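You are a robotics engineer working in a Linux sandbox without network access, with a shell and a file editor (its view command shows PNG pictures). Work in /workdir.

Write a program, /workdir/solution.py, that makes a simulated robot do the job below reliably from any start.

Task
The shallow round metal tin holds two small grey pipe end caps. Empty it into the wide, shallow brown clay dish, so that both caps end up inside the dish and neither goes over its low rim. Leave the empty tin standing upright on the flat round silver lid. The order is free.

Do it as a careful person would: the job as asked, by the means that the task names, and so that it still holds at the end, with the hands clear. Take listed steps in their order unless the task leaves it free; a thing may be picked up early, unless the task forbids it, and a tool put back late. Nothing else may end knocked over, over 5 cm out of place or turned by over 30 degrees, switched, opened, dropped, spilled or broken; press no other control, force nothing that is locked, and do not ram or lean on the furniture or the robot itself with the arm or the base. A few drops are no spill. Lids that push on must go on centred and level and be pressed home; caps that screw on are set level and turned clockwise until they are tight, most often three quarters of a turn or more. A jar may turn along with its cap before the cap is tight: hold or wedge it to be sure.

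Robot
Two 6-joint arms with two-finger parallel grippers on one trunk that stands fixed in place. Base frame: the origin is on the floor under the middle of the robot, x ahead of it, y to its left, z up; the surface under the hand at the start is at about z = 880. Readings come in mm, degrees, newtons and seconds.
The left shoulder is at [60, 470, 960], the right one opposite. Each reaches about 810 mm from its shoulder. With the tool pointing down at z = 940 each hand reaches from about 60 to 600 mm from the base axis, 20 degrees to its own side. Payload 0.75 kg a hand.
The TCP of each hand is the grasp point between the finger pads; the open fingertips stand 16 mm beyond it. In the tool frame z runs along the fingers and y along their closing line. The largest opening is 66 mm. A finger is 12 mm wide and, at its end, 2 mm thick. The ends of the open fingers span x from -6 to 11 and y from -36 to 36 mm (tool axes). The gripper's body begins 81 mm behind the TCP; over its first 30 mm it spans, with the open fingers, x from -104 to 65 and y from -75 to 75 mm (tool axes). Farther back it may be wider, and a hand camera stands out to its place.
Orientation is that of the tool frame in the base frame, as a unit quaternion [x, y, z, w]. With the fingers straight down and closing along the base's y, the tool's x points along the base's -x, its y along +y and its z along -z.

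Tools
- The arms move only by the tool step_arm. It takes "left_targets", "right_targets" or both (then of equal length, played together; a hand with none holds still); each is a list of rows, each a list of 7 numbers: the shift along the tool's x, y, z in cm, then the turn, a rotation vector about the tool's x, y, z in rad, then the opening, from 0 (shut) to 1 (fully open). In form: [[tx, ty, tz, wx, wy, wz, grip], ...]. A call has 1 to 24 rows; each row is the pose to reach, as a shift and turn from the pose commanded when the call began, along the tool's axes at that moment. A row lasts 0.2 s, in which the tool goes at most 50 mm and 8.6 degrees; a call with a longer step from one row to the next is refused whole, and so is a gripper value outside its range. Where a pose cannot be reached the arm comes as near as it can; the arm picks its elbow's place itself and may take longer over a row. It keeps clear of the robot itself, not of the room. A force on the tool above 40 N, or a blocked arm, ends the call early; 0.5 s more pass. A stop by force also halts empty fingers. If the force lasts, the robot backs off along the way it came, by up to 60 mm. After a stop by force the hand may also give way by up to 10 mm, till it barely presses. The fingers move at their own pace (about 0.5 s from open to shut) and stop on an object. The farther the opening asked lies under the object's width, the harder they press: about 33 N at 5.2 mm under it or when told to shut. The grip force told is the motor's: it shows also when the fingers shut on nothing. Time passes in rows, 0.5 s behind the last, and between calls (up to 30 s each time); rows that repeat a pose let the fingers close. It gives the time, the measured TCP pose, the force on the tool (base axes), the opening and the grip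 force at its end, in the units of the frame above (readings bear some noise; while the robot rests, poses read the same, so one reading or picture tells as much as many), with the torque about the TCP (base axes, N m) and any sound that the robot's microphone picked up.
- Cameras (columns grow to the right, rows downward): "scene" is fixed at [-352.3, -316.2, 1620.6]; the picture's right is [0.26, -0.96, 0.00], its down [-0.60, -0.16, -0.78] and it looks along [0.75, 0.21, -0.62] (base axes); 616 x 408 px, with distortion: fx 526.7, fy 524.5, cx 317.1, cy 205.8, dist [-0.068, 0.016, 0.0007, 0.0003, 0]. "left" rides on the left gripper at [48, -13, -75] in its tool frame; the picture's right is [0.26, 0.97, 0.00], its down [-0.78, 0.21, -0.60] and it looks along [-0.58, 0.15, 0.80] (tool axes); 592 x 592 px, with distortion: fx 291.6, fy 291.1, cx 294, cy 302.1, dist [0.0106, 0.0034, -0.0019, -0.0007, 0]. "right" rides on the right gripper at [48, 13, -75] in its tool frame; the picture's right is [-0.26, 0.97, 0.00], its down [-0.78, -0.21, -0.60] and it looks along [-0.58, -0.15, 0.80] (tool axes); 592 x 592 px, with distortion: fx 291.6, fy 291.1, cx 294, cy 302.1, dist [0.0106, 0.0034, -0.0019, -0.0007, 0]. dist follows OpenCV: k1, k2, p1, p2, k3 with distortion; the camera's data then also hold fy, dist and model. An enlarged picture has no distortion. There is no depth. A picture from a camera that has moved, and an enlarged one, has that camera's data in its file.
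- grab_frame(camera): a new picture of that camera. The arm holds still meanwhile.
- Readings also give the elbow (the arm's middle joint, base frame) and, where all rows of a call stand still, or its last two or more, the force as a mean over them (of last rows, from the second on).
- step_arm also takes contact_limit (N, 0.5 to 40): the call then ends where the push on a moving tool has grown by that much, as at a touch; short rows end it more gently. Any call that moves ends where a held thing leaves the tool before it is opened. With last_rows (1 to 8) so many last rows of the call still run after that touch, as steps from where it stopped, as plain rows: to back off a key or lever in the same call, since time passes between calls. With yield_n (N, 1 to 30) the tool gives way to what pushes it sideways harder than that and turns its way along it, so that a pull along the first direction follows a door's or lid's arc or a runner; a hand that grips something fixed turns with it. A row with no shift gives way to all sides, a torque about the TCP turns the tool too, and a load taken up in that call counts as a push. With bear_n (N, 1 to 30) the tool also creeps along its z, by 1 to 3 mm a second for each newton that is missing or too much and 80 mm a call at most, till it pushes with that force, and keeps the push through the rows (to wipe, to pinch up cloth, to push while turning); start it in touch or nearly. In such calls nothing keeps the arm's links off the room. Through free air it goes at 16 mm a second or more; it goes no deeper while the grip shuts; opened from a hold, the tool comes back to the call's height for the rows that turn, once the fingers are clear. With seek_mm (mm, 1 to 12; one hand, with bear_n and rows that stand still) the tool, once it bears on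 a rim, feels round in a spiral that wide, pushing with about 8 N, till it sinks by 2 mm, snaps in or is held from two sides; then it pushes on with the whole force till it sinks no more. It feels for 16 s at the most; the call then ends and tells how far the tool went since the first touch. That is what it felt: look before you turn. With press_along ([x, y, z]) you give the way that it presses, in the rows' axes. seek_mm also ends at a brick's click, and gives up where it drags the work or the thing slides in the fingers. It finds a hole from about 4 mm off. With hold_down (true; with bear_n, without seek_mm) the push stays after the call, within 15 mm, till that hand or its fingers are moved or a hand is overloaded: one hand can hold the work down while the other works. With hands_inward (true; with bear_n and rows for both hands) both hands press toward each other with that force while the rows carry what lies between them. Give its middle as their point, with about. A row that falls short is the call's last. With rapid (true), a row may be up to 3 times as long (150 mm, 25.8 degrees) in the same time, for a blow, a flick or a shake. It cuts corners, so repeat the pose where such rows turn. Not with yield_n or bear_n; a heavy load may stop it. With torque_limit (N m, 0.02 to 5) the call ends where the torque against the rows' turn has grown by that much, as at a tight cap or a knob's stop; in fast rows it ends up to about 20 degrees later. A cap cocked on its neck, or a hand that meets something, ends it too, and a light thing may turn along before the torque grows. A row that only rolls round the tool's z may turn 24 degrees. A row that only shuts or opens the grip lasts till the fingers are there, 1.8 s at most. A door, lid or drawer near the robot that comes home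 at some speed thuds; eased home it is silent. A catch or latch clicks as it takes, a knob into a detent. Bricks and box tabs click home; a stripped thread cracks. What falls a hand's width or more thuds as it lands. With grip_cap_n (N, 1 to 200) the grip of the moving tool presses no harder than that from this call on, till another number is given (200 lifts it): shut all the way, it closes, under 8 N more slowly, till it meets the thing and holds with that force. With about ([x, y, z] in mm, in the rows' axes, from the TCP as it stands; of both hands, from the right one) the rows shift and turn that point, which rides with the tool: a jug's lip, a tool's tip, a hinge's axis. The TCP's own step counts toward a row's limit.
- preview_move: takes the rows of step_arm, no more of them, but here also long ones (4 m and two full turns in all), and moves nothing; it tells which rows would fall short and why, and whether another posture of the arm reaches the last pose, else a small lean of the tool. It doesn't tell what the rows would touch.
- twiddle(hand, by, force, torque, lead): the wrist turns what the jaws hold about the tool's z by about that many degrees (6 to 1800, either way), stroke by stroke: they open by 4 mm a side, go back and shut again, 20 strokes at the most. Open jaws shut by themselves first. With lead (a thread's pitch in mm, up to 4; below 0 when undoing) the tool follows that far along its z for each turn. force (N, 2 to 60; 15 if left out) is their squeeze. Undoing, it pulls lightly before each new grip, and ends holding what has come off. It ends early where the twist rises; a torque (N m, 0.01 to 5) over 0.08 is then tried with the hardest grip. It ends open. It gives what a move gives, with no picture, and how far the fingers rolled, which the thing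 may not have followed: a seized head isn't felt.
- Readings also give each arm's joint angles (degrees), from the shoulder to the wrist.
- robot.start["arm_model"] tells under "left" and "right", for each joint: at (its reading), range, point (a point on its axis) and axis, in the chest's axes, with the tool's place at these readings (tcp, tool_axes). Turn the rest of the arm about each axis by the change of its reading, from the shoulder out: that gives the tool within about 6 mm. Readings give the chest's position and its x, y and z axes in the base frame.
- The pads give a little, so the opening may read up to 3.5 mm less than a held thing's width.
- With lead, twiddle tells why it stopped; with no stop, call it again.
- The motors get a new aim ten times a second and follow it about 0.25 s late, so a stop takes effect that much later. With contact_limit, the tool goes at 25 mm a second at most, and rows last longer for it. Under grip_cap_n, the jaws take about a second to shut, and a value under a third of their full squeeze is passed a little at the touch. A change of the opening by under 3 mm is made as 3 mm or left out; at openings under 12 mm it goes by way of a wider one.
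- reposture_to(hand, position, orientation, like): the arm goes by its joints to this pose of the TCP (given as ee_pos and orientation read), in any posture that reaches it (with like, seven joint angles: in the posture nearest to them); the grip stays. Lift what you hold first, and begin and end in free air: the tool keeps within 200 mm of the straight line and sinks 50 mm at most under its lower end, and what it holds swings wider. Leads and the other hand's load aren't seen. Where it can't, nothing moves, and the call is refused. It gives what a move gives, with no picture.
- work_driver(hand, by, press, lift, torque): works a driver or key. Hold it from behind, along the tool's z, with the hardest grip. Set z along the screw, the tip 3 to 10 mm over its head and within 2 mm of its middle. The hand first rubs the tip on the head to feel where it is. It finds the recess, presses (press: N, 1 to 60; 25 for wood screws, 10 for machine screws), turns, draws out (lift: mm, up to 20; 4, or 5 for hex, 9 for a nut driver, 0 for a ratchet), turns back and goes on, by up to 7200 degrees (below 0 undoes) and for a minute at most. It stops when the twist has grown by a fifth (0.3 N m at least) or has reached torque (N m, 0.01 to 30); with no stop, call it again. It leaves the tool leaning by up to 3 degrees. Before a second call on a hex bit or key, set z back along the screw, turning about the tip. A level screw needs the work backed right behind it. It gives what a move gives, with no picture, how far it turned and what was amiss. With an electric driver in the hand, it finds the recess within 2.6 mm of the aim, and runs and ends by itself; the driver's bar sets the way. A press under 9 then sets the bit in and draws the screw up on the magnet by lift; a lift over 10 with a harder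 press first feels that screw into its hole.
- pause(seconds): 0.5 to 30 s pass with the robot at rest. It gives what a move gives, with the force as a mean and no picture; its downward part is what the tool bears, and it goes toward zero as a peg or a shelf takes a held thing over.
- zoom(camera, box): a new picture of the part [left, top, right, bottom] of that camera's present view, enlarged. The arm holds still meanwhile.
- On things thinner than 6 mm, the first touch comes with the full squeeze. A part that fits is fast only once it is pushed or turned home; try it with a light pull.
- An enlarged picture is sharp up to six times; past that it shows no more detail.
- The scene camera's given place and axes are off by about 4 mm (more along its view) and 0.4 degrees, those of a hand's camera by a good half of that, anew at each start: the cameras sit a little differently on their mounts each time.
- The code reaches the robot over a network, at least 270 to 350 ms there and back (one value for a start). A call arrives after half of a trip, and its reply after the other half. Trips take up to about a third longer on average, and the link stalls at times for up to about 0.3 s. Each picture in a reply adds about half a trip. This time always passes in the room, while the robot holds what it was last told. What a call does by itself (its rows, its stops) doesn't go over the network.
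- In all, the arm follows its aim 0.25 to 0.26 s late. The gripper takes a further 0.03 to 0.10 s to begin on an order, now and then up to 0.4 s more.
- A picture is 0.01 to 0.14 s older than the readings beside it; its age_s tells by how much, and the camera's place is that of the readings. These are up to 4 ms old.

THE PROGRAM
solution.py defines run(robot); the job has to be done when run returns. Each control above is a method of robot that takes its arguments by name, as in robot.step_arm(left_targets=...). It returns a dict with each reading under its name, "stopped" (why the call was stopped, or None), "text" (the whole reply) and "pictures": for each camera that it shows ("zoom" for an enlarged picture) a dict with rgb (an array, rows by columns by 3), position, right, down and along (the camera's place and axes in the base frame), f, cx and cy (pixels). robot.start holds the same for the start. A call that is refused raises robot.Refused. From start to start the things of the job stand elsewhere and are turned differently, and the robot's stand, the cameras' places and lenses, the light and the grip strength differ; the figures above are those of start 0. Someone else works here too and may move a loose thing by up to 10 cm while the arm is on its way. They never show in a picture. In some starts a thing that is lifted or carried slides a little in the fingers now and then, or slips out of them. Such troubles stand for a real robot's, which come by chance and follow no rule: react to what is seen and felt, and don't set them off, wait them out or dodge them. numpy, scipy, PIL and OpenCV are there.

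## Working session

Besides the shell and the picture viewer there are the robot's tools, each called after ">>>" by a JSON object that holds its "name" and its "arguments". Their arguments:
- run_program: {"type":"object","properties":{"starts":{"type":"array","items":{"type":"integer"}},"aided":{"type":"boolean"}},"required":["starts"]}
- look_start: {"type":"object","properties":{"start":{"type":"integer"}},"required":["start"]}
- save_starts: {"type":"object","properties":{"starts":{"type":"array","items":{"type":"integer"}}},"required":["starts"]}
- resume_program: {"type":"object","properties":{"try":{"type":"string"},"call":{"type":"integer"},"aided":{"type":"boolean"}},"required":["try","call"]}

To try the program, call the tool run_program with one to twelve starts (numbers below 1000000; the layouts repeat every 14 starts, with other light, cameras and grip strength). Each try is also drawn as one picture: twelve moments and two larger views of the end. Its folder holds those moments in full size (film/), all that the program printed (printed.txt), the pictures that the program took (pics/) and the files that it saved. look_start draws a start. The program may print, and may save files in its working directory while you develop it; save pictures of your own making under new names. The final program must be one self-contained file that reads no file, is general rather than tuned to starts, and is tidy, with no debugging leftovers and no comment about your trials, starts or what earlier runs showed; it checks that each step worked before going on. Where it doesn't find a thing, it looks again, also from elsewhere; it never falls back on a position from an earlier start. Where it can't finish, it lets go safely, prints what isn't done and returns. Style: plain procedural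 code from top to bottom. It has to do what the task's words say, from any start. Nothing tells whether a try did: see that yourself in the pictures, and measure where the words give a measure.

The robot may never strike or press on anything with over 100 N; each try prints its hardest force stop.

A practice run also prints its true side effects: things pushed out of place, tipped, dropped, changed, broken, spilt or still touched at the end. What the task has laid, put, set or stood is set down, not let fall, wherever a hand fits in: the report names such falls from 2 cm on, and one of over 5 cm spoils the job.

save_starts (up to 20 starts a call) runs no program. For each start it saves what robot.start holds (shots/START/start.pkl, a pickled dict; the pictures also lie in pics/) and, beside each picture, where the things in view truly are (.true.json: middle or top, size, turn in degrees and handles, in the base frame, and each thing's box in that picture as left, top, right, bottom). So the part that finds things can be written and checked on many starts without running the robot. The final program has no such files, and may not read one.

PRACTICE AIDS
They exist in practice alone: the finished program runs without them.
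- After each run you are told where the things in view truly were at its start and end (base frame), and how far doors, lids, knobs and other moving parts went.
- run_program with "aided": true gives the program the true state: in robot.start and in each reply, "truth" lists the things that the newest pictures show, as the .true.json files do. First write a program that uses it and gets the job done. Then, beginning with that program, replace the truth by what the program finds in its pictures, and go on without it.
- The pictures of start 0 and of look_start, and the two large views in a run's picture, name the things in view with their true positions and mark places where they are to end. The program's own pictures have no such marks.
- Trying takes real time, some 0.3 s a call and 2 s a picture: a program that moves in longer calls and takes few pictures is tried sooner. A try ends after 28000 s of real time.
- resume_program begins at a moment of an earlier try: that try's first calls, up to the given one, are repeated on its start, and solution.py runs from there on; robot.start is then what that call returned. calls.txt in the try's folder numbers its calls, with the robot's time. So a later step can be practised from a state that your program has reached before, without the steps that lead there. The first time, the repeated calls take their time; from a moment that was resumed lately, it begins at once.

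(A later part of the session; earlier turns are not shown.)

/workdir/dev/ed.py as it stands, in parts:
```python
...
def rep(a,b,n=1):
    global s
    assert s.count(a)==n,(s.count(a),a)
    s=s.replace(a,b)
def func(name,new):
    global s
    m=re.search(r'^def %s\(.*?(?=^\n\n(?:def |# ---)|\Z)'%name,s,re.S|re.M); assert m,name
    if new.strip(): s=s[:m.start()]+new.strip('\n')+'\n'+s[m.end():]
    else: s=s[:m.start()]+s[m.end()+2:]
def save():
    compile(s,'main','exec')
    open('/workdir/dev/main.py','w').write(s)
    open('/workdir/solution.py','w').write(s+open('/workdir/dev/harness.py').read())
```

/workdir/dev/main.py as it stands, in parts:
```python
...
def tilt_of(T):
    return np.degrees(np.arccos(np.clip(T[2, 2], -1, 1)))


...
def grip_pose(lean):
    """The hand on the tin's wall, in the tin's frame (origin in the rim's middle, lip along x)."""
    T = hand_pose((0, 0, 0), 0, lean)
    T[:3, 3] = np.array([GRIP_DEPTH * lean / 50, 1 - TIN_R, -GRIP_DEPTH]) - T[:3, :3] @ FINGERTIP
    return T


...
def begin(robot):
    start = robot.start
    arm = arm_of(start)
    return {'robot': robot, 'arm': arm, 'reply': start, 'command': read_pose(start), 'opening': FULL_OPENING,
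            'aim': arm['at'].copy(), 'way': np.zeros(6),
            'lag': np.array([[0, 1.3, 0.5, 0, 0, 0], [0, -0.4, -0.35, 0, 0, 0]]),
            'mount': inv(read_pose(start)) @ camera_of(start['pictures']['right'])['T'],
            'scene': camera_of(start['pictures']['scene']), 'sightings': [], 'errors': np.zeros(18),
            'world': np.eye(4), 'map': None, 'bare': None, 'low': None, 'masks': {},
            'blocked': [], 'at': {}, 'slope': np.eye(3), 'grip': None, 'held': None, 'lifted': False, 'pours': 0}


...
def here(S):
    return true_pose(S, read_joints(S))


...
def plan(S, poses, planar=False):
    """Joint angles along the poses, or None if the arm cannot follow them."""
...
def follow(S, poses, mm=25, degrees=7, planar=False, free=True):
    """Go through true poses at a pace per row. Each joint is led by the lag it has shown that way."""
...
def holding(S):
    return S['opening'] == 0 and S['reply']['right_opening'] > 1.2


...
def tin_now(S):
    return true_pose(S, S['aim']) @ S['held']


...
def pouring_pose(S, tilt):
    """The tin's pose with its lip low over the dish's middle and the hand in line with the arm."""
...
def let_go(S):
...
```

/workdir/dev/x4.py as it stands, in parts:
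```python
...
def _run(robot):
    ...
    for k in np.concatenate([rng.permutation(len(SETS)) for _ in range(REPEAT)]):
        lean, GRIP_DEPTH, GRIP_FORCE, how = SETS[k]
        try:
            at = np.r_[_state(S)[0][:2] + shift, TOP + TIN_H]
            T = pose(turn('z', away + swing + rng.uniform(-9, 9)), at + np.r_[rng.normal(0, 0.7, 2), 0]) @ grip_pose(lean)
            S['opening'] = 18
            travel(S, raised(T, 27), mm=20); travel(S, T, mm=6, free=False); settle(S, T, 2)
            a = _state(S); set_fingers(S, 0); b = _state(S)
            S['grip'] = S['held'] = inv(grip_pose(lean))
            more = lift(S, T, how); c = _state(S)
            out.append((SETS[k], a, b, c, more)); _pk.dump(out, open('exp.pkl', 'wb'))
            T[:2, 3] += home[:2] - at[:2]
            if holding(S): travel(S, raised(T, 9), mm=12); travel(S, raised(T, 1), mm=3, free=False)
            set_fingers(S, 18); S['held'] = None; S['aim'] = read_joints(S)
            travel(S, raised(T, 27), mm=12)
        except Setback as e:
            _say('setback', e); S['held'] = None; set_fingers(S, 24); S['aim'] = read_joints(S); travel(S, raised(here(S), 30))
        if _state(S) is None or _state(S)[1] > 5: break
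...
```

```bash
cd /workdir && sed -n 700,1030p dev/main.py
```

```text
    """Update how the tin sits in the fingers. Gives the pictures; that of the scene also shows the given points."""
    hand, scene = look(S), scene_near(S, 55, tin_now(S)[:3, 3], *also)
    pinch = pose(p=(0, -TIN_R, -GRIP_DEPTH / 2))
    for cams in ([hand, scene], [hand]):
        tin, scores = fit_tin(cams, hand['tool'] @ S['grip'] @ pinch, inv(pinch), [1, 1.5, 4.5, 5, 8, 2.5])
        if scores[0] > 0.2 and scores[-1] > 0.25:
            held = inv(hand['tool']) @ tin
            side = held[:3, :3].T @ [0, -1, 0]
            S['held'] = held @ pose(turn('z', np.degrees(np.arctan2(-side[0], side[1]))))
            break
    return [hand, scene]


def hide_tin(cam, tin):
    """A picture without the pixels of the tin at that pose."""
    outline = project(cam, place(tin, np.r_[circle(TIN_R + 3), circle(TIN_R + 3, -TIN_H)]))
    outline = outline[np.isfinite(outline).all(1)].astype(np.int32)
    free = cam['open'].copy()
    if len(outline):
        cv2.fillConvexPoly(free, cv2.convexHull(outline), 0)
    return dict(cam, open=free)


def survey(S):
    """Map the counter with the scene camera and get a first idea of where the things are."""
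    cam = scene_view(S, grid(*AREA, TOP, 15))
    G = grid(*AREA, TOP)
    S['map'] = G, np.zeros(G.shape[:2], np.float32)
    S['bare'], S['low'] = np.zeros((2, *G.shape[:2]), np.uint8)
    note_bare(S, cam)
    hand = look(S, S['robot'].start['pictures']['right'])
    for name in RIMS:
        find(S, [cam, hand] if hand['located'] else [cam], name)


# ---------------------------------------------------------------- the steps of the job

def stance(S, candidates, opening, above):
    """Of the candidates (hand pose, bonus, label), the roomiest that can be reached from that shift above it."""
    others, tall = clutter(S)
    low = [others + (0, 0, h) for h in (10, 30, 50)]
    if 'dish' in S['at']:
        low += [S['at']['dish'] + circle(DISH_R + 2 - d / 2, -d) for d in (0, 10, 20)]
    high = [[points + (0, 0, h) for h in range(80, 241, 40)] for points in (others, tall)]
    obstacles = [np.concatenate(layers) for layers in (low, *high)]

    def merit(candidate):
        T, bonus, _ = candidate
        room = [-2 * np.log(np.exp(-hand_gap(place(inv(T), P), opening) / 2).sum() + 1e-9) for P in obstacles]
        counter = hand_gap(place(inv(T), grid(T[:2, 3] - 240, T[:2, 3] + 240, TOP - 5, 8)), opening).min()
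        failures = sum(norm(gap(T, other)) < 30 for other in S['blocked'])
        return (np.interp(room[0], [-15, 2, 16], [-45, 2, 16]) + 0.2 * min(room[1], 30) + 2 * min(room[2], 15)
                + np.interp(counter, [0, 12], [-60, 0]) - 25 * failures + bonus)

    for T, _, label in sorted(candidates, key=merit, reverse=True):
        way = way_to(S, pose(p=above) @ T)
        if way and plan(S, way + route(S, way[-1], raised(T, -8))) is not None:
            return T, label
    raise Setback('there is no way to reach it')


def look_down(S, point, swing=-50):
    """Look down on a point between the open fingers. swing: the best heading, counted from the arm's."""
    sight = FINGERTIP - S['mount'][:3, 3]
    candidates = []
    for turned in np.arange(-100, -19, 10):
        R = hand_pose((0, 0, 0), bearing(S, point) + turned, 37)[:3, :3]
        for back in (0, 40, 80, 140):
            shift = R @ sight * 145 / (R @ sight)[2] - R @ FINGERTIP - turn('z', bearing(S, point)) @ [back, 0, 0]
            candidates.append((pose(R, np.r_[point[:2], TOP] + shift), -0.04 * abs(turned - swing) - 0.1 * back, None))
    S['opening'] = FULL_OPENING
    travel(S, stance(S, candidates, FULL_OPENING, 0 * UP)[0])
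    return look(S)


def draw_back(S, y):
    """Hold the hand high over the counter's near edge, where it hides little, and look from there."""
    now = true_pose(S, S['aim'])
    S['opening'] = FULL_OPENING
    travel(S, pose(now[:3, :3], (min(now[0, 3], 300), y, max(now[2, 3], TOP + 200))), mm=35)
    return look(S)


def seek(S, name):
    """Find a thing with the empty hand, from one side after another. Gives the hand's picture of it."""
    vantages = [(0, 0, -50), (-50, 80, -40), (0, 0, -90), (-50, -50, -70), (-50, 170, -40)]
    for attempt, (dx, dy, swing) in enumerate(vantages):
        near = S['at'].get(name, S['at'].get('tin', np.r_[np.mean(AREA, 0), TOP]))
        hand = look_down(S, near + (dx, dy, 0), swing)
        if hand['located'] and name == 'tin' and S['lifted']:
            if find_fallen_tin(S, [hand, scene_near(S, 100, near)]):
                return hand
        elif hand['located'] and find(S, [hand], name) is not None:
            return hand
        if attempt == 1:
            hand = draw_back(S, near[1] + 60)
            find(S, [scene_view(S, grid(*AREA, TOP, 15)), hand], name, 400)
    raise Setback('the %s was not found' % name)


def grip_tin(S):
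    """Pinch the tin's wall and lift it."""
    for _ in range(5):
        away = bearing(S, S['at']['tin'])
        grips = [(pose(S['slope'] @ turn('z', away + swing), S['at']['tin']) @ grip_pose(lean),
                  -0.5 * abs(BEST_LEAN - lean) - 0.03 * abs(swing + 60), lean)
                 for swing in range(-140, -14, 5) for lean in (BEST_LEAN, 26, 38, 0)]
        up = S['slope'][:, 2]
        T, lean = stance(S, grips, 18, 75 * up)
        for height, opening, pace, limit in ((70, 50, 25, 8), (27, 18, 12, 4)):
            S['opening'], last = opening, S['at']['tin']
            settle(S, pose(p=height * up) @ T, limit - 1.5, mm=pace)
            moved = find(S, [look(S)], 'tin')
            if moved is None or moved > limit:
                break
            T = pose(p=S['at']['tin'] - last) @ T
        else:
            travel(S, T, mm=6, free=False)
            if here(S)[2, 3] < T[2, 3] + 6:
                settle(S, T, 2)
                set_fingers(S, 0)
                if holding(S) and S['reply']['right_opening'] < 12:
                    S['grip'], S['held'], S['lifted'] = inv(grip_pose(lean)), inv(grip_pose(lean)), True
                    travel(S, raised(T, 40), mm=10)
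                    return
                set_fingers(S, 24)
            S['blocked'].append(T)
        travel(S, pose(p=70 * up) @ T, raised(here(S), 30), mm=12)
        if moved is None:
            seek(S, 'tin')
    raise Setback('the tin could not be gripped')


def tin_now(S):
    return true_pose(S, S['aim']) @ S['held']


def carry_route(S, tin, floor=CARRY_FLOOR):
    """Hand poses that bring the held tin to a pose with its lowest point no lower than floor, or None."""
    poses = route(S, true_pose(S, S['aim']), tin @ inv(S['held']), S['held'])
    return within_reach(S, [raised(T, max(0, floor - place(T @ S['held'], TIN_BODY)[:, 2].min())) for T in poses])


def carry(S, *goals, floor=CARRY_FLOOR, **how):
    """Bring the held tin to the first of the goals that can be reached."""
    follow(S, next(filter(None, (carry_route(S, tin, floor) for tin in goals)), None), **how)


def pouring_pose(S, tilt):
    """The tin's pose with its lip low over the dish's middle and the hand in line with the arm."""
    dish, hand = S['at']['dish'], inv(S['held'])
    heading = bearing(S, dish) - 180
    for _ in range(4):
        R = turn('z', heading) @ turn('y', tilt)
        lip = np.r_[dish[:2], TOP + DISH_FLOOR + 28] + turn('z', heading) @ [-6, -12, 0]
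        tin = pose(R, lip - R @ [TIN_R, 0, 0])
        T = tin @ hand
        heading += bearing(S, T[:3, 3]) - 180 - heading_of(S, T)
    around = np.r_[dish + circle(DISH_R + 2), grid(dish[:2] - 260, dish[:2] + 260, TOP + 5, 8).reshape(-1, 3)]
    while True:
        P = place(tin, TIN_BODY)
        under = TOP + np.interp(norm(P[:, :2] - dish[:2], axis=1), [45, 65], [DISH_FLOOR + 25, DISH_H + 8])
        if (P[:, 2] > under).all() and hand_gap(place(inv(tin @ hand), around), 4).min() > 10:
            return tin
        tin = raised(tin, 1.5)


def tip(S, first, last, degrees):
    tilts = np.linspace(first, last, int(abs(last - first) / 5) + 2)
    follow(S, [pouring_pose(S, tilt) @ inv(S['held']) for tilt in tilts], mm=20, degrees=degrees, planar=True)


def check(S, name):
    """With the tin in hand, see the grip and a thing afresh. Gives how far the thing has moved."""
    moved = find(S, measure_grip(S, S['at'][name]), name)
    return find(S, [scene_near(S, 170, S['at'][name])], name) if moved is None else moved


def pour(S, least_lean):
    """Tip the held tin over the dish and bring it back."""
    check(S, 'dish')
    carry(S, tin_now(S), mm=10)
    for _ in range(4):
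        carry(S, *[pouring_pose(S, tilt) for tilt in (25, 35, 45, 55, 65)])
        tilt = tilt_of(tin_now(S))
        moved = check(S, 'dish')
        if moved is None:
            raise Setback('the dish is not where it was')
        if 180 - tilt_of(S['held']) < least_lean:
            raise Setback('the tin has turned in the fingers')
        if moved < 10:
            break
    else:
        raise Setback('the dish does not stay in one place')
    steepest = 126 if S['pours'] else 120
    S['pours'] += 1
    tip(S, tilt_of(tin_now(S)), 85, 6)
    tip(S, 85, steepest, 2.5)
    S['reply'] = S['robot'].pause(seconds=1)
    tip(S, steepest, tilt + 5, 7)
    unbend(S)
    carry(S, tin_now(S), mm=10)
    measure_grip(S)


def standing_pose(S, point):
    """The held tin's pose standing on a point, turned so that the hand has room."""
    away = bearing(S, point)
    tins = [(pose(turn('z', away + swing), point + (0, 0, TIN_H)), swing) for swing in range(-130, -29, 5)]
    return stance(S, [(tin @ inv(S['held']), -0.03 * abs(swing + 40), tin) for tin, swing in tins], 34, 25 * UP)[1]


def set_down(S, tin):
    """Bring the tin over a pose, lower it level until it bears, let go and lift the hand off."""
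    inward = turn('z', bearing(S, tin[:3, 3])) @ [-1, 0, 0]
    carry(S, *[pose(p=inward * back) @ raised(tin, 50) for back in (0, 15, 30)])
    carry(S, raised(tin, 25), floor=TOP, mm=10)
    measure_grip(S)
    T = tin @ inv(S['held'])
    settle(S, raised(T, 13), 2, mm=6)
    start = here(S)[2, 3]
    for depth in np.arange(4, 30, 3):
        follow(S, [raised(T, 13 - depth)], free=False)
        if depth - (start - here(S)[2, 3]) > 3:
            break
    let_go(S)


def let_go(S):
    if S['held'] is not None:
        S['at']['tin'], S['slope'] = np.r_[tin_now(S)[:2, 3], TOP + TIN_H + 2], np.eye(3)
    set_fingers(S, max(S['opening'], 34))
    S['held'], S['aim'] = None, read_joints(S)
    lift = np.clip(TOP + 110 - here(S)[2, 3], 5, 80)
    travel(S, *[raised(here(S), lift * k) for k in (1, 0.7, 0.5, 0.3, 0)], mm=10)


def stand_on_lid(S):
    """See the lid past the tin, then set the tin down there."""
    for offset in ((-75, -20, 70), (-95, 0, 85)) * 2:
        tin = standing_pose(S, S['at']['lid'])
        carry(S, *[tin @ pose(turn('y', tilt), offset) for tilt in (10, 0, -10)])
        moved = check(S, 'lid')
        if moved is not None and moved < 10:
            break
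    set_down(S, standing_pose(S, S['at']['lid']))


def free_spot(S):
    """The nearest place in easy reach where the tin can stand on bare counter, away from the dish."""
    G = S['map'][0]
    free = S['bare'] * (norm(G[..., :2] - S['at']['dish'][:2], axis=-1) > DISH_R)
    room = cv2.distanceTransform(np.pad(free, 1), cv2.DIST_L2, 5)[1:-1, 1:-1]
    reach = norm(G[..., :2] - S['arm']['point'][0, :2], axis=-1)
    merit = np.minimum(room, TIN_R + 15) - 0.02 * norm(G - tin_now(S)[:3, 3], axis=-1) - 20 * ramp(reach, 550, 600)
    return G[np.unravel_index(merit.argmax(), merit.shape)]


def recover(S):
    """Get the hand empty and free. A held tin is stood on the lid or else on the counter."""
    if not holding(S) and S['held'] is not None:
        S['at']['tin'], S['slope'], S['held'] = np.r_[tin_now(S)[:2, 3], TOP + TIN_H + 2], np.eye(3), None
    unbend(S)
    for spot in (lambda: S['at']['lid'], lambda: free_spot(S)):
        try:
            if S['held'] is not None and holding(S):
                carry(S, tin_now(S), mm=10)
                set_down(S, standing_pose(S, spot()))
        except Setback as trouble:
            print('Setback:', trouble)
    if S['opening'] == 0 or here(S)[2, 3] < TOP + 90:
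        let_go(S)


def take_stock(S):
    """Look at everything. Gives how many caps the dish lacks, whether the tin is empty, whether it is on the lid."""
    hand = seek(S, 'tin')
    lid_seen = find(S, [hand], 'lid') is not None
    if 'lid' not in S['at']:
        seek(S, 'lid')
    if not S['lifted']:
        if find(S, [hand], 'dish') is None:
            seek(S, 'dish')
        return 2, False, False
    caps = caps_in_dish(S, seek(S, 'dish'))
    empty = caps >= 2 or S['pours'] > 0 and tin_is_empty(S, hand)
    if empty and caps < 2:
        caps = max(caps, caps_in_dish(S, look_down(S, S['at']['dish'] - (25, 0, 0), -85)))
    lid_seen = find(S, [scene_near(S, 130, S['at']['lid'])], 'lid') is not None or lid_seen
    on_lid = not lid_seen and norm(S['at']['tin'][:2] - S['at']['lid'][:2]) < 15 and tilt_of(tin_pose(S)) < 5
    return max(2 - caps, 0), empty, on_lid


def run(robot):
    S = begin(robot)
    missing, on_lid = 2, False
    park_left(robot)
    survey(S)
    for rounds_left in range(7, -1, -1):
        try:
            recover(S)
            if not S['lifted']:
                draw_back(S, S['at'].get('tin', np.mean(AREA, 0))[1] - 30)
            missing, empty, on_lid = take_stock(S)
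            to_pour = not empty and S['pours'] < 4
            if not rounds_left or (on_lid and not to_pour):
                draw_back(S, S['at']['dish'][1] + 100)
                break
            grip_tin(S)
            if to_pour:
                pour(S, POURING_LEAN if rounds_left > 3 else 0)
            stand_on_lid(S)
        except (Setback, robot.Refused) as trouble:
            print('Setback:', trouble)
    if missing:
        print('Not done: %d of the caps are not in the dish.' % missing)
    if not on_lid:
        print('Not done: the tin does not stand on the lid.')
```

```bash
cd /workdir && cat dev/ed.py && cat dev/harness.py && ls runs | tail -30 && ls runs/016_start63 runs/027_start46 && cat dev/tq.sh
```

```text
import re
s=open('/workdir/dev/main.py').read()
def rep(a,b,n=1):
    global s
    assert s.count(a)==n,(s.count(a),a)
    s=s.replace(a,b)
def func(name,new):
    global s
    m=re.search(r'^def %s\(.*?(?=^\n\n(?:def |# ---)|\Z)'%name,s,re.S|re.M); assert m,name
    if new.strip(): s=s[:m.start()]+new.strip('\n')+'\n'+s[m.end():]
    else: s=s[:m.start()]+s[m.end()+2:]
def save():
    compile(s,'main','exec')
    open('/workdir/dev/main.py','w').write(s)
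    open('/workdir/solution.py','w').write(s+open('/workdir/dev/harness.py').read())


# ================= development harness (not part of the final program)
import pickle as _pk, traceback as _tb, time as _time
np.set_printoptions(precision=1, suppress=True, linewidth=250)
_LOG, _TXT, _ST = [], [], {}
def _say(*a): _TXT.append(' '.join(str(x) for x in a))
def _slim(cam):
    if cam is None: return None
    if '_slim' not in cam or cam['_slim'][0] is not cam['open']:
        c = {k: v for k, v in cam.items() if k != '_slim'}
        c['rgb'] = cv2.imencode('.png', cam['rgb'].astype(np.uint8))[1]; c['open'] = cv2.imencode('.png', (cam['open'] * 255).astype(np.uint8))[1]
        cam['_slim'] = (cam['open'], c)
    return cam['_slim'][1]
def _tr(*names):
    return [(t['name'].split()[-1], t['centre'], t.get('tilt')) for t in _ST.get('truth') or [] if t['name'] in names]
class _Proxy:
    def __init__(s, r): s.r = r; s.start = r.start; s.Refused = r.Refused; s.n = 0
    def __getattr__(s, name):
        def call(**k):
            s.n += 1; out = getattr(s.r, name)(**k); _ST['n'] = s.n
            _ST.setdefault('texts', []).append('#%d %s rows %d: %s' % (s.n, name, len(k.get('right_targets', [])), out.get('text')))
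            for l in out.get('text', '').split('\n'):
                if 'leant' in l or 'out of reach' in l: _say('  !! call', s.n, l); print('!!', s.n, l[:70])
            if 'truth' in out: _ST['truth'] = out['truth']
            if 'clock' in out: _ST['t'] = out['clock']
            extra = {k: v for k, v in out.items() if not k.startswith(('left', 'right', 'chest')) and k not in ('text', 'clock', 'truth', 'pictures', 'taken', 'stopped', 'stops so far') and 'times; it' not in k}
            if out.get('stopped') or extra: _say('  !! call', s.n, name, out.get('stopped'), extra)
            return out
        return call
def _wrap(name, after):
    f = globals().get(name)
    if f is None: return
    def g(*a, **k):
        out = f(*a, **k); after(out, *a, **k); return out
    globals()[name] = g
def _enter(name):
    f = globals().get(name)
    if f is None: return
    def g(*a, **k):
        _say('==', name, 'call', _ST.get('n'), 't', _ST.get('t'))
        try: return f(*a, **k)
        except Setback as e: _say('  SETBACK in', name, e); raise
    globals()[name] = g
def _a_follow(out, S, poses, *a, **k):
    r = S['reply']; _say('  move c%d t%.0f' % (_ST['n'], r['clock']), here(S)[:3, 3], 'err', gap(here(S), poses[-1]), 'op', r['right_opening'], 'Fz', r['right_ft_force'][2], 'q', S['aim'].round(0))
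def _a_look(out, S, *a, **k):
    _ST['S'] = S; _LOG.append(('look', _slim(out), {'truth': _ST.get('truth'), 'held': S['held'], 'at': dict(S['at']), 'n': _ST.get('n')}))
    _say('  look #%d' % (len(_LOG) - 1), out['located'], _tr('pad tin', 'pipe end cap'))
def _a_scene(out, S, *a, **k):
    _ST['S'] = S; _LOG.append(('scene', _slim(out), {'truth': _ST.get('truth'), 'held': S['held'], 'at': dict(S['at']), 'n': _ST.get('n')}))
def _a_peak(out, G, s): _ST['peak'] = (out[0], out[1], np.where(norm(G - out[0], axis=-1) > 25, s, 0).max())
def _a_find(out, S, cams, name, *a, **k):
    _say('   find', name, len(cams), _ST['peak'][0], '%.2f next %.2f' % _ST['peak'][1:], 'NONE' if out is None else 'moved %.0f' % out, _tr({'tin': 'pad tin', 'lid': 'tin lid', 'dish': 'clay dish'}[name]))
def _a_rim(out, cams, *a, **k):
    _say('   rim', np.round(out[1], 2).tolist(), 'mid', place(out[0], [0, 0, -15]), 'tilt %.1f' % tilt_of(out[0]), _tr('pad tin'))
def _a_grip(out, S, *a, **k): _say('   held', gap(inv(S['grip']) @ S['held'], np.eye(4)))
def _a_stance(out, S, *a, **k):
    _say('   stance %.0f' % heading_of(S, out[0]), 'lean %.0f' % (180 - tilt_of(out[0]))); _LOG.append(('stance', None, {'clutter': clutter(S)[0], 'tall': clutter(S)[1], 'bare': np.packbits(S['bare'] > 0), 'T': out[0], 'at': dict(S['at'])}))
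_wrap('follow', _a_follow); _wrap('look', _a_look); _wrap('scene_view', _a_scene); _wrap('peak', _a_peak); _wrap('find', _a_find); _wrap('fit_tin', _a_rim)
_wrap('measure_grip', _a_grip); _wrap('stance', _a_stance)
for _n in ('caps_in_dish', 'find_fallen_tin', 'take_stock', 'tin_is_empty', 'cap_on_counter'): _wrap(_n, lambda out, *a, _n=_n, **k: _say('  ', _n, out))
for _n in ('survey', 'grip_tin', 'pour', 'stand_on_lid', 'set_down', 'take_stock', 'seek', 'recover', 'fetch_cap'): _enter(_n)
_run = run
def run(robot):
    _ST['truth'] = robot.start.get('truth'); t0 = _time.process_time()
    try: _run(_Proxy(robot))
    except Exception: _say(_tb.format_exc()); print('CRASH', _tb.format_exc()[-70:])
    finally:
        _say(__import__('os').getcwd(), 'cpu %.0f' % (_time.process_time() - t0), 'errors', _ST['S']['errors'], 'lag', _ST['S']['lag'].tolist().__repr__()[:0])
        open('trace.txt', 'w').write('\n'.join(_TXT) + '\n'); open('texts.txt', 'w').write('\n'.join(_ST['texts'])); _pk.dump(_LOG, open('log.pkl', 'wb'))
020_start50
021_start66
021_start67
021_start68
021_start69
021_start70
021_start71
021_start72
021_start73
021_start74
021_start75
022_start74
023_start66
023_start70
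023_start74
024_start38
024_start46
024_start66
024_start74
025_start46
025_start67
025_start73
026_start46
026_start66
026_start73
026_start74
027_start38
027_start46
027_start73
027_start74
runs/016_start63:
calls.txt
film
film.png
log.pkl
pics
printed.txt
solution.py
texts.txt
trace.txt

runs/027_start46:
calls.txt
exp.pkl
film
film.png
log.pkl
pics
printed.txt
solution.py
texts.txt
trace.txt
#!/bin/bash
# tq.sh RUN fromPattern nLines [width]: compact trace from first match on
grep -A$3 -m1 -- "$2" /workdir/runs/$1/trace.txt | sed "s/('cap', //g; s/('tin', /T/g; s/[(),']//g; s/  */ /g; s/\[ /[/g; s/ err \[\([^ ]* [^ ]* [^ ]*\) [^]]*\]/ e[\1]/; s/\([0-9][0-9][0-9]\)\.[0-9]\?/\1/g; s/\. / /g; s/\.\]/]/g; s/ q \[.*//; s/ call [0-9]* t/ t/" | cut -c1-${4:-110}
```

```bash
cd /workdir && cp dev/main.py dev/main_027.py && cat > /tmp/e.py <<'EOF'
exec(open('/workdir/dev/ed.py').read())
rep("for tilt in (10, 0, -10)]", "for tilt in (0, -10, 10)]")
func('tip', '''
def tip(S, first, last, degrees):
    """Tilt the tin over the dish, as far toward the last angle as the arm can follow. Gives the angle reached."""
    tilts = np.linspace(first, last, int(abs(last - first) / 4) + 2)
    poses = [pouring_pose(S, tilt) @ inv(S['held']) for tilt in tilts]
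    while len(poses) > 1 and plan(S, poses, True) is None:
        poses.pop()
    follow(S, poses, mm=20, degrees=degrees, planar=True)
    return tilts[len(poses) - 1]
''')
rep("""    steepest = 126 if S['pours'] else 120
    S['pours'] += 1
    tip(S, tilt_of(tin_now(S)), 85, 6)
    tip(S, 85, steepest, 2.5)
""", """    S['pours'] += 1
    halfway = tip(S, tilt_of(tin_now(S)), 85, 6)
    steepest = tip(S, halfway, 120 if S['pours'] == 1 else 126, 2.5)
""")
rep("""'held': None, 'lifted': False, 'pours': 0}""", """'held': None,
            'lifted': False, 'set down': False, 'pours': 0}""")
rep("""                    S['grip'], S['held'], S['lifted'] = inv(grip_pose(lean)), inv(grip_pose(lean)), True
""", """                    S['grip'] = S['held'] = inv(grip_pose(lean))
                    S['lifted'], S['set down'] = True, False
""")
rep("""        if depth - (start - here(S)[2, 3]) > 3:
            break
    let_go(S)
""", """        if depth - (start - here(S)[2, 3]) > 3:
            break
    S['set down'] = holding(S)
    let_go(S)
""")
rep("""            if not rounds_left or (on_lid and not to_pour):""", """            if not rounds_left or (on_lid and S['set down'] and not to_pour):""")
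save()
EOF
python3 /tmp/e.py && awk 'length>120' dev/main.py
```

```text
(no output)
```

>>> {"name": "run_program", "arguments": {"starts": [46,73,74,70,71,66], "aided": true}}

```text
start 46: the program ran to its end; ended at 121 s after 59 calls; force stops 0; side effects: none; picture: runs/028_start46/film.png
truly, at the start (base frame, mm): pipe end cap middle [460.0, -150.0, 893.0], turned -90.0 degrees; clay dish middle [460.0, -310.0, 898.0], turned -90.0 degrees; pipe end cap middle [460.0, -190.0, 893.0], turned -90.0 degrees; pad tin middle [460.0, -170.0, 895.0], turned -90.0 degrees; tin lid middle [447.0, -48.0, 882.0], turned -166.0 degrees; forty millimetre deck screw middle [318.0, -361.0, 883.0], turned -60.0 degrees; forty millimetre deck screw middle [366.0, -343.0, 883.0], turned -20.0 degrees; tap spout middle [632.0, 569.0, 976.0], turned to -40.0 degrees (shut -60.0, open 60.0); motor oil can middle [455.0, -515.0, 1047.0], turned -94.0 degrees; forty millimetre deck screw middle [312.0, -85.0, 883.0], turned -72.0 degrees; forty millimetre deck screw middle [355.0, -80.0, 883.0], turned -5.0 degrees; tap lever middle [726.0, 472.0, 998.0], turned to -0.0 degrees (shut 0.0, open 30.0); rusty nipple middle [559.0, -204.0, 894.0], turned -102.0 degrees; duct tape middle [336.0, -7.0, 905.0], turned -90.0 degrees; pole clamp middle [553.0, -55.0, 1059.0], turned -90.0 degrees; coffee maker stop button middle [671.0, -230.0, 1112.0], slid to -0.0 (shut 0.0, open 4.0)
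truly, at the end (base frame, mm): pipe end cap middle [436.0, -310.0, 893.0], turned 41.0 degrees; clay dish middle [460.0, -310.0, 898.0], turned -90.0 degrees; pipe end cap middle [418.0, -322.0, 895.0], turned -34.0 degrees; pad tin middle [448.0, -46.0, 899.0], turned -36.0 degrees; forty millimetre deck screw middle [312.0, -85.0, 883.0], turned -72.0 degrees; forty millimetre deck screw middle [355.0, -80.0, 883.0], turned -5.0 degrees; forty millimetre deck screw middle [366.0, -343.0, 883.0], turned -20.0 degrees; forty millimetre deck screw middle [318.0, -361.0, 883.0], turned -60.0 degrees; duct tape middle [336.0, -7.0, 905.0], turned -90.0 degrees; tap spout middle [632.0, 569.0, 976.0], turned to -40.0 degrees (shut -60.0, open 60.0); pole clamp middle [553.0, -55.0, 1059.0], turned -90.0 degrees; rusty nipple middle [559.0, -204.0, 894.0], turned -102.0 degrees; tap lever middle [726.0, 472.0, 998.0], turned to -0.0 degrees (shut 0.0, open 30.0); motor oil can middle [455.0, -515.0, 1047.0], turned -94.0 degrees; corroded flat bar middle [621.0, -190.0, 912.0], turned -102.0 degrees; old pipe middle [614.0, -188.0, 892.0], turned -89.0 degrees
truly, parts that move: tap spout turns from -60 (shut) to 60 (open) degrees: -40 at the start, -40 to -40 on the way, -40 at the end; tap lever turns from 0 (shut) to 30 (open) degrees: -0 at the start, -0 to -0 on the way, -0 at the end; coffee maker stop button slides from 0 (shut) to 4 (open) mm: -0 at the start, -0 to -0 on the way, -0 at the end; brew button slides from 0 (shut) to 4 (open) mm: -0 at the start, -0 to -0 on the way, -0 at the end

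start 73: the program ran to its end; ended at 118 s after 57 calls; force stops 0; side effects: none; picture: runs/028_start73/film.png
truly, at the start (base frame, mm): pipe end cap middle [480.0, -142.0, 893.0], turned -98.0 degrees; clay dish middle [510.0, -310.0, 898.0], turned -90.0 degrees; pipe end cap middle [474.0, -182.0, 893.0], turned -98.0 degrees; pad tin middle [477.0, -162.0, 895.0], turned -98.0 degrees; tin lid middle [475.0, -66.0, 882.0], turned -90.0 degrees; forty millimetre deck screw middle [368.0, -361.0, 883.0], turned -60.0 degrees; forty millimetre deck screw middle [416.0, -343.0, 883.0], turned -20.0 degrees; forty millimetre deck screw middle [362.0, -85.0, 883.0], turned -72.0 degrees; motor oil can middle [505.0, -515.0, 1047.0], turned -94.0 degrees; forty millimetre deck screw middle [405.0, -80.0, 883.0], turned -5.0 degrees; tap spout middle [682.0, 569.0, 976.0], turned to -40.0 degrees (shut -60.0, open 60.0); duct tape middle [386.0, -7.0, 905.0], turned -90.0 degrees; rusty nipple middle [609.0, -204.0, 894.0], turned -102.0 degrees; tap lever middle [776.0, 472.0, 998.0], turned to -0.0 degrees (shut 0.0, open 30.0); pole clamp middle [603.0, -55.0, 1059.0], turned -90.0 degrees; coffee maker stop button middle [721.0, -230.0, 1112.0], slid to -0.0 (shut 0.0, open 4.0)
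truly, at the end (base frame, mm): pipe end cap middle [503.0, -348.0, 895.0], turned 9.0 degrees; clay dish middle [510.0, -310.0, 898.0], turned -90.0 degrees; pipe end cap middle [481.0, -313.0, 896.0], turned 23.0 degrees; pad tin middle [474.0, -66.0, 899.0], turned -62.0 degrees; forty millimetre deck screw middle [362.0, -85.0, 883.0], turned -72.0 degrees; forty millimetre deck screw middle [368.0, -361.0, 883.0], turned -60.0 degrees; forty millimetre deck screw middle [405.0, -80.0, 883.0], turned -5.0 degrees; forty millimetre deck screw middle [416.0, -343.0, 883.0], turned -20.0 degrees; duct tape middle [386.0, -7.0, 905.0], turned -90.0 degrees; tap spout middle [682.0, 569.0, 976.0], turned to -40.0 degrees (shut -60.0, open 60.0); pole clamp middle [603.0, -55.0, 1059.0], turned -90.0 degrees; rusty nipple middle [609.0, -204.0, 894.0], turned -102.0 degrees; motor oil can middle [505.0, -515.0, 1047.0], turned -94.0 degrees; tap lever middle [776.0, 472.0, 998.0], turned to -0.0 degrees (shut 0.0, open 30.0); corroded flat bar middle [671.0, -190.0, 912.0], turned -102.0 degrees; old pipe middle [664.0, -188.0, 892.0], turned -89.0 degrees
truly, parts that move: tap spout turns from -60 (shut) to 60 (open) degrees: -40 at the start, -40 to -40 on the way, -40 at the end; tap lever turns from 0 (shut) to 30 (open) degrees: -0 at the start, -0 to -0 on the way, -0 at the end; coffee maker stop button slides from 0 (shut) to 4 (open) mm: -0 at the start, -0 to -0 on the way, -0 at the end; brew button slides from 0 (shut) to 4 (open) mm: -0 at the start, -0 to -0 on the way, -0 at the end

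start 74: the program ran to its end; ended at 116 s after 57 calls; force stops 0; side effects: none; picture: runs/028_start74/film.png
truly, at the start (base frame, mm): pipe end cap middle [460.0, -150.0, 893.0], turned -90.0 degrees; clay dish middle [460.0, -310.0, 898.0], turned -90.0 degrees; pipe end cap middle [460.0, -190.0, 893.0], turned -90.0 degrees; pad tin middle [460.0, -170.0, 895.0], turned -90.0 degrees; tin lid middle [447.0, -48.0, 882.0], turned -167.0 degrees; forty millimetre deck screw middle [318.0, -361.0, 883.0], turned -60.0 degrees; forty millimetre deck screw middle [366.0, -343.0, 883.0], turned -20.0 degrees; tap spout middle [632.0, 569.0, 976.0], turned to -40.0 degrees (shut -60.0, open 60.0); motor oil can middle [455.0, -515.0, 1047.0], turned -94.0 degrees; forty millimetre deck screw middle [312.0, -85.0, 883.0], turned -72.0 degrees; forty millimetre deck screw middle [355.0, -80.0, 883.0], turned -5.0 degrees; pole clamp middle [553.0, -55.0, 1059.0], turned -90.0 degrees; rusty nipple middle [559.0, -204.0, 894.0], turned -102.0 degrees; duct tape middle [336.0, -7.0, 905.0], turned -90.0 degrees; tap lever middle [726.0, 472.0, 998.0], turned to -0.0 degrees (shut 0.0, open 30.0); coffee maker stop button middle [671.0, -230.0, 1112.0], slid to -0.0 (shut 0.0, open 4.0)
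truly, at the end (base frame, mm): pipe end cap middle [422.0, -341.0, 896.0], turned 15.0 degrees; clay dish middle [460.0, -310.0, 898.0], turned -90.0 degrees; pipe end cap middle [411.0, -287.0, 896.0], turned 10.0 degrees; pad tin middle [445.0, -40.0, 899.0], turned -40.0 degrees; tin lid middle [447.0, -48.0, 882.0], turned -167.0 degrees; forty millimetre deck screw middle [312.0, -85.0, 883.0], turned -72.0 degrees; forty millimetre deck screw middle [355.0, -80.0, 883.0], turned -5.0 degrees; forty millimetre deck screw middle [366.0, -343.0, 883.0], turned -20.0 degrees; forty millimetre deck screw middle [318.0, -361.0, 883.0], turned -60.0 degrees; duct tape middle [336.0, -7.0, 905.0], turned -90.0 degrees; tap spout middle [632.0, 569.0, 976.0], turned to -40.0 degrees (shut -60.0, open 60.0); pole clamp middle [553.0, -55.0, 1059.0], turned -90.0 degrees; rusty nipple middle [559.0, -204.0, 894.0], turned -102.0 degrees; motor oil can middle [455.0, -515.0, 1047.0], turned -94.0 degrees; tap lever middle [726.0, 472.0, 998.0], turned to -0.0 degrees (shut 0.0, open 30.0); corroded flat bar middle [621.0, -190.0, 912.0], turned -102.0 degrees
truly, parts that move: tap spout turns from -60 (shut) to 60 (open) degrees: -40 at the start, -40 to -40 on the way, -40 at the end; tap lever turns from 0 (shut) to 30 (open) degrees: -0 at the start, -0 to -0 on the way, -0 at the end; coffee maker stop button slides from 0 (shut) to 4 (open) mm: -0 at the start, -0 to -0 on the way, -0 at the end; brew button slides from 0 (shut) to 4 (open) mm: -0 at the start, -0 to -0 on the way, -0 at the end

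start 70: the program ran to its end; ended at 122 s after 57 calls; force stops 0; side effects: none; picture: runs/028_start70/film.png
truly, at the start (base frame, mm): pipe end cap middle [367.0, -139.0, 893.0], turned -94.0 degrees; clay dish middle [410.0, -310.0, 898.0], turned -90.0 degrees; pipe end cap middle [363.0, -179.0, 893.0], turned -94.0 degrees; pad tin middle [365.0, -159.0, 895.0], turned -94.0 degrees; tin lid middle [375.0, -66.0, 882.0], turned -90.0 degrees; motor oil can middle [405.0, -515.0, 1047.0], turned -94.0 degrees; forty millimetre deck screw middle [268.0, -361.0, 883.0], turned -60.0 degrees; forty millimetre deck screw middle [316.0, -343.0, 883.0], turned -20.0 degrees; tap spout middle [582.0, 569.0, 976.0], turned to -40.0 degrees (shut -60.0, open 60.0); tap lever middle [676.0, 472.0, 998.0], turned to -0.0 degrees (shut 0.0, open 30.0); rusty nipple middle [509.0, -204.0, 894.0], turned -102.0 degrees; black hose middle [588.0, -345.0, 913.0]; coffee maker stop button middle [621.0, -230.0, 1112.0], slid to -0.0 (shut 0.0, open 4.0); sprinkler base middle [590.0, -393.0, 931.0], turned -90.0 degrees; brew button middle [623.0, -190.0, 1112.0], slid to -0.0 (shut 0.0, open 4.0); corroded flat bar middle [571.0, -190.0, 912.0], turned -102.0 degrees
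truly, at the end (base frame, mm): pipe end cap middle [415.0, -327.0, 895.0], turned 67.0 degrees; clay dish middle [410.0, -310.0, 898.0], turned -90.0 degrees; pipe end cap middle [367.0, -313.0, 893.0], turned 104.0 degrees; pad tin middle [374.0, -64.0, 899.0], turned -57.0 degrees; forty millimetre deck screw middle [262.0, -85.0, 883.0], turned -72.0 degrees; forty millimetre deck screw middle [305.0, -80.0, 883.0], turned -5.0 degrees; tap spout middle [582.0, 569.0, 976.0], turned to -40.0 degrees (shut -60.0, open 60.0); forty millimetre deck screw middle [316.0, -343.0, 883.0], turned -20.0 degrees; forty millimetre deck screw middle [268.0, -361.0, 883.0], turned -60.0 degrees; pole clamp middle [503.0, -55.0, 1059.0], turned -90.0 degrees; duct tape middle [286.0, -7.0, 905.0], turned -90.0 degrees; rusty nipple middle [509.0, -204.0, 894.0], turned -102.0 degrees; tap lever middle [676.0, 472.0, 998.0], turned to -0.0 degrees (shut 0.0, open 30.0); corroded flat bar middle [571.0, -190.0, 912.0], turned -102.0 degrees; brew button middle [623.0, -190.0, 1112.0], slid to -0.0 (shut 0.0, open 4.0); old pipe middle [564.0, -188.0, 892.0], turned -89.0 degrees
truly, parts that move: tap spout turns from -60 (shut) to 60 (open) degrees: -40 at the start, -40 to -40 on the way, -40 at the end; tap lever turns from 0 (shut) to 30 (open) degrees: -0 at the start, -0 to -0 on the way, -0 at the end; coffee maker stop button slides from 0 (shut) to 4 (open) mm: -0 at the start, -0 to -0 on the way, -0 at the end; brew button slides from 0 (shut) to 4 (open) mm: -0 at the start, -0 to -0 on the way, -0 at the end

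start 71: the program ran to its end; ended at 126 s after 61 calls; force stops 0; side effects: none; picture: runs/028_start71/film.png
truly, at the start (base frame, mm): pipe end cap middle [560.0, -150.0, 893.0], turned -90.0 degrees; clay dish middle [560.0, -310.0, 898.0], turned -90.0 degrees; pipe end cap middle [560.0, -190.0, 893.0], turned -90.0 degrees; pad tin middle [560.0, -170.0, 895.0], turned -90.0 degrees; tin lid middle [544.0, -63.0, 882.0], turned -1.0 degrees; forty millimetre deck screw middle [418.0, -361.0, 883.0], turned -60.0 degrees; forty millimetre deck screw middle [466.0, -343.0, 883.0], turned -20.0 degrees; forty millimetre deck screw middle [412.0, -85.0, 883.0], turned -72.0 degrees; forty millimetre deck screw middle [455.0, -80.0, 883.0], turned -5.0 degrees; duct tape middle [436.0, -7.0, 905.0], turned -90.0 degrees; motor oil can middle [555.0, -515.0, 1047.0], turned -94.0 degrees; tap spout middle [732.0, 569.0, 976.0], turned to -40.0 degrees (shut -60.0, open 60.0); rusty nipple middle [659.0, -204.0, 894.0], turned -102.0 degrees; pole clamp middle [653.0, -55.0, 1059.0], turned -90.0 degrees; corroded flat bar middle [721.0, -190.0, 912.0], turned -102.0 degrees; old pipe middle [714.0, -188.0, 892.0], turned -89.0 degrees
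truly, at the end (base frame, mm): pipe end cap middle [520.0, -337.0, 895.0], turned 46.0 degrees; clay dish middle [560.0, -310.0, 898.0], turned -90.0 degrees; pipe end cap middle [530.0, -310.0, 895.0], turned 13.0 degrees; pad tin middle [545.0, -62.0, 899.0], turned -38.0 degrees; forty millimetre deck screw middle [412.0, -85.0, 883.0], turned -72.0 degrees; forty millimetre deck screw middle [418.0, -361.0, 883.0], turned -60.0 degrees; forty millimetre deck screw middle [455.0, -80.0, 883.0], turned -5.0 degrees; forty millimetre deck screw middle [466.0, -343.0, 883.0], turned -20.0 degrees; duct tape middle [436.0, -7.0, 905.0], turned -90.0 degrees; tap spout middle [732.0, 569.0, 976.0], turned to -40.0 degrees (shut -60.0, open 60.0); pole clamp middle [653.0, -55.0, 1059.0], turned -90.0 degrees; motor oil can middle [555.0, -515.0, 1047.0], turned -94.0 degrees; rusty nipple middle [659.0, -204.0, 894.0], turned -102.0 degrees; tap lever middle [826.0, 472.0, 998.0], turned to -0.0 degrees (shut 0.0, open 30.0)
truly, parts that move: tap spout turns from -60 (shut) to 60 (open) degrees: -40 at the start, -40 to -40 on the way, -40 at the end; tap lever turns from 0 (shut) to 30 (open) degrees: -0 at the start, -0 to -0 on the way, -0 at the end; coffee pad drawer slides from 0 (shut) to 95 (open) mm: 0 at the start, 0 to 0 on the way, 0 at the end; coffee maker stop button slides from 0 (shut) to 4 (open) mm: -0 at the start, -0 to -0 on the way, -0 at the end

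start 66: the program ran to its end; ended at 208 s after 97 calls; force stops 0; side effects: none; picture: runs/028_start66/film.png
truly, at the start (base frame, mm): pipe end cap middle [460.0, -150.0, 893.0], turned -90.0 degrees; clay dish middle [460.0, -310.0, 898.0], turned -90.0 degrees; pipe end cap middle [460.0, -190.0, 893.0], turned -90.0 degrees; pad tin middle [460.0, -170.0, 895.0], turned -90.0 degrees; tin lid middle [452.0, -45.0, 882.0], turned -179.0 degrees; forty millimetre deck screw middle [366.0, -343.0, 883.0], turned -20.0 degrees; forty millimetre deck screw middle [318.0, -361.0, 883.0], turned -60.0 degrees; forty millimetre deck screw middle [312.0, -85.0, 883.0], turned -72.0 degrees; tap spout middle [632.0, 569.0, 976.0], turned to -40.0 degrees (shut -60.0, open 60.0); forty millimetre deck screw middle [355.0, -80.0, 883.0], turned -5.0 degrees; motor oil can middle [455.0, -515.0, 1047.0], turned -94.0 degrees; rusty nipple middle [559.0, -204.0, 894.0], turned -102.0 degrees; pole clamp middle [553.0, -55.0, 1059.0], turned -90.0 degrees; duct tape middle [336.0, -7.0, 905.0], turned -90.0 degrees; tap lever middle [726.0, 472.0, 998.0], turned to -0.0 degrees (shut 0.0, open 30.0); coffee maker stop button middle [671.0, -230.0, 1112.0], slid to -0.0 (shut 0.0, open 4.0)
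truly, at the end (base frame, mm): pipe end cap middle [489.0, -353.0, 895.0], turned 76.0 degrees; clay dish middle [460.0, -310.0, 898.0], turned -90.0 degrees; pipe end cap middle [511.0, -323.0, 895.0], turned 3.0 degrees; pad tin middle [453.0, -45.0, 899.0], turned -13.0 degrees; forty millimetre deck screw middle [312.0, -85.0, 883.0], turned -72.0 degrees; forty millimetre deck screw middle [355.0, -80.0, 883.0], turned -5.0 degrees; forty millimetre deck screw middle [366.0, -343.0, 883.0], turned -20.0 degrees; forty millimetre deck screw middle [318.0, -361.0, 883.0], turned -60.0 degrees; duct tape middle [336.0, -7.0, 905.0], turned -90.0 degrees; tap spout middle [632.0, 569.0, 976.0], turned to -40.0 degrees (shut -60.0, open 60.0); pole clamp middle [553.0, -55.0, 1059.0], turned -90.0 degrees; rusty nipple middle [559.0, -204.0, 894.0], turned -102.0 degrees; tap lever middle [726.0, 472.0, 998.0], turned to -0.0 degrees (shut 0.0, open 30.0); motor oil can middle [455.0, -515.0, 1047.0], turned -94.0 degrees; corroded flat bar middle [621.0, -190.0, 912.0], turned -102.0 degrees; old pipe middle [614.0, -188.0, 892.0], turned -89.0 degrees
truly, parts that move: tap spout turns from -60 (shut) to 60 (open) degrees: -40 at the start, -40 to -40 on the way, -40 at the end; tap lever turns from 0 (shut) to 30 (open) degrees: -0 at the start, -0 to -0 on the way, -0 at the end; coffee maker stop button slides from 0 (shut) to 4 (open) mm: -0 at the start, -0 to -0 on the way, -0 at the end; brew button slides from 0 (shut) to 4 (open) mm: -0 at the start, -0 to -0 on the way, -0 at the end
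Setback: the tin has turned in the fingers
```

```bash
cd /workdir; dev/tq.sh 028_start74 "== grip_tin" 75 135
```

```text
== grip_tin t 21.4
 stance -45 lean 15
 move c12 t26 [435 -211 970] e[0.6 0.4 -1.7] op 50.0 Fz -3.5
 look #6 True [[460 -150 893] 0 [460 -190 893] 0 T[460 -170 895] 0]
 find tin 1 [467 -180 910 ] 1.71 next 0.29 moved 1 [T[460 -170 895] 0]
 move c14 t30 [436 -212 930] e[1.9 -0.8 1] op 17.8 Fz 5.6
 look #7 True [[460 -150 893] 0 [460 -190 893] 0 T[460 -170 895] 0]
 find tin 1 [467 -180 910 ] 1.74 next 0.22 moved 0 [T[460 -170 895] 0]
 move c16 t33 [435 -212 903] e[0.4 -0.6 0.7] op 17.8 Fz 5.4
 move c17 t34 [435 -212 902] e[0.2 -0.9 -0.2] op 17.8 Fz 7.0
 move c19 t38 [434 -211 938] e[-0.5 -0.1 -3.9] op 2.8 Fz -9.0
== pour t 38.3
 look #8 True [[461 -152 933] 2 [460 -192 933] 2 T[460 -173 935] 2]
 rim [0.25 0.61] mid [467 -182 935] tilt 1.9 [T[460 -172 936] 2]
 held [1.8 -1.2 4.4 2.4 1 -0 ]
 find dish 2 [467 -321 917 ] 1.00 next 0.22 moved 1 [dish [460 -310 898] 0]
 move c22 t43 [436 -210 946] e[0.5 0.7 -0.4] op 2.8 Fz -5.4
 move c23 t47 [491 -245 964] e[-0.3 1.6 -1.3] op 2.8 Fz 1.9
 look #10 True [[476 -289 943] 24 [472 -268 946] 24 T[501 -274 958] 24]
 rim [0.26 0.46] mid [509 -285 955 ] tilt 27.0 [T[501 -274 958] 24]
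 held [5 1.4 0.5 2.7 3 -0.1]
 find dish 2 [467 -318 917 ] 1.03 next 0.24 moved 3 [dish [460 -310 898] 0]
 move c26 t53 [454 -257 965] e[-2.6 1.1 0.6] op 2.8 Fz 7.6
 move c27 t57 [428 -273 981] e[0 -1 1.5] op 2.8 Fz 8.1
 move c29 t63 [488 -241 957] e[-0.6 0.3 -2.8] op 2.8 Fz -4.4
 move c30 t65 [489 -241 975] e[0.7 -0.2 2.2] op 2.8 Fz -9.4
 look #12 True [[422 -341 896] 130 [411 -287 896] 133 T[500 -272 967] 23]
 rim [0.24 0.46] mid [507 -280 969] tilt 22.3 [T[501 -272 968] 23]
 held [1.6 -2.7 4 0.7 -4.8 0 ]
== stand_on_lid t 64.7
 stance 11 lean 10
 move c34 t75 [391 -134 972] e[1.6 -0 -1.1] op 2.8 Fz -1.8
 look #15 True [[422 -341 896] 130 [411 -287 896] 133 T[378 -82.0 965] 1]
 rim [0.23 0.63] mid [384 -91.6 963] tilt 0.2 [T[378 -81.0 965] 1]
 held [1.8 -0.6 1.4 1 -4.6 0 ]
 find lid 2 [452 -57.9 884 ] 1.81 next 0.17 moved 3 [lid [447 -48.0 882] 0]
 stance 11 lean 10
== set_down t 75.4
 move c37 t81 [454 -101 953] e[-2.3 1.2 -2.4] op 2.8 Fz -5.4
 move c38 t82 [456 -101 929] e[-0.1 1.2 -2] op 2.8 Fz 6.0
 look #18 True [[422 -341 896] 130 [411 -287 896] 133 T[444 -47.0 924] 1]
 rim [0.23 0.59] mid [450 -56.5 921] tilt 0.7 [T[444 -47.0 923] 1]
 held [2.1 -0.4 0.8 1.2 -4.8 0 ]
 move c41 t87 [457 -102 919 ] e[0.5 0.3 -0.8] op 2.8 Fz 5.5
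 move c42 t88 [456 -103 915] e[-0.1 -0.7 -0.5] op 2.8 Fz 4.9
 move c43 t89 [457 -103 914] e[0.7 -1 1.3] op 2.8 Fz 5.5
 move c44 t90 [457 -103 909] e[0.6 -0.9 -0.3] op 2.8 Fz 5.2
 move c45 t92 [457 -103 907] e[1.3 -0.6 0.7] op 2.8 Fz 5.4
 move c46 t93 [457 -103 905] e[1.1 -0.6 1.7] op 2.8 Fz 7.5
 move c47 t94 [458 -103 904] e[2 -0.4 3.7] op 2.8 Fz 8.8
 move c49 t99 [459 -104 982] e[0.4 -0.6 -1.1] op 33.6 Fz -8.0
== recover t 98.6
== take_stock t 98.6
== seek t 98.6
 stance -4 lean 37
 move c50 t101 [409 -73.1 1039] e[-0.6 0.1 4] op 65.8 Fz 3.1
 look #21 True [[422 -341 896] 130 [411 -287 896] 133 T[445 -40.0 899] 0]
 rim [0.88 0.78] mid [451 -49.9 897] tilt 1.3 [T[445 -40.0 899] 0]
 rim [0.88 0.78] mid [451 -49.9 897] tilt 1.4 [T[445 -40.0 899] 0]
 rim [0.88 0.78] mid [451 -49.8 897] tilt 1.6 [T[445 -40.0 899] 0]
 find_fallen_tin True
 find lid 1 [451 -64.9 884 ] 0.12 next 0.12 NONE [lid [447 -48.0 882] 0]
== seek t 101
 stance -19 lean 37
 move c53 t110 [422 -322 1039] e[-0.2 -0.9 4.6] op 65.8 Fz 2.4
 look #24 True [[422 -341 896] 130 [411 -287 896] 133 T[445 -40.0 899] 0]
 find dish 1 [468 -320 917 ] 1.65 next 0.16 moved 2 [dish [460 -310 898] 0]
 caps_in_dish 2
 find lid 1 [439 -43.8 884 ] 0.11 next 0.09 NONE [lid [447 -48.0 882] 0]
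 take_stock 0 True np.True_
 move c56 t115 [299 -223 1080] e[-0.8 -3.4 0.3] op 65.8 Fz -7.3
 look #26 True [[422 -341 896] 130 [411 -287 896] 133 T[445 -40.0 899] 0]
/workdir/runs/028_start74 cpu 35 errors [0.9 0.3 -0.8 -3.7 -3.6 -0.5 -9 -6 -0.4 -0.2 0 0.2 -0.4 -0.5 0.9 -0 -0.1 -0 ] lag 
```

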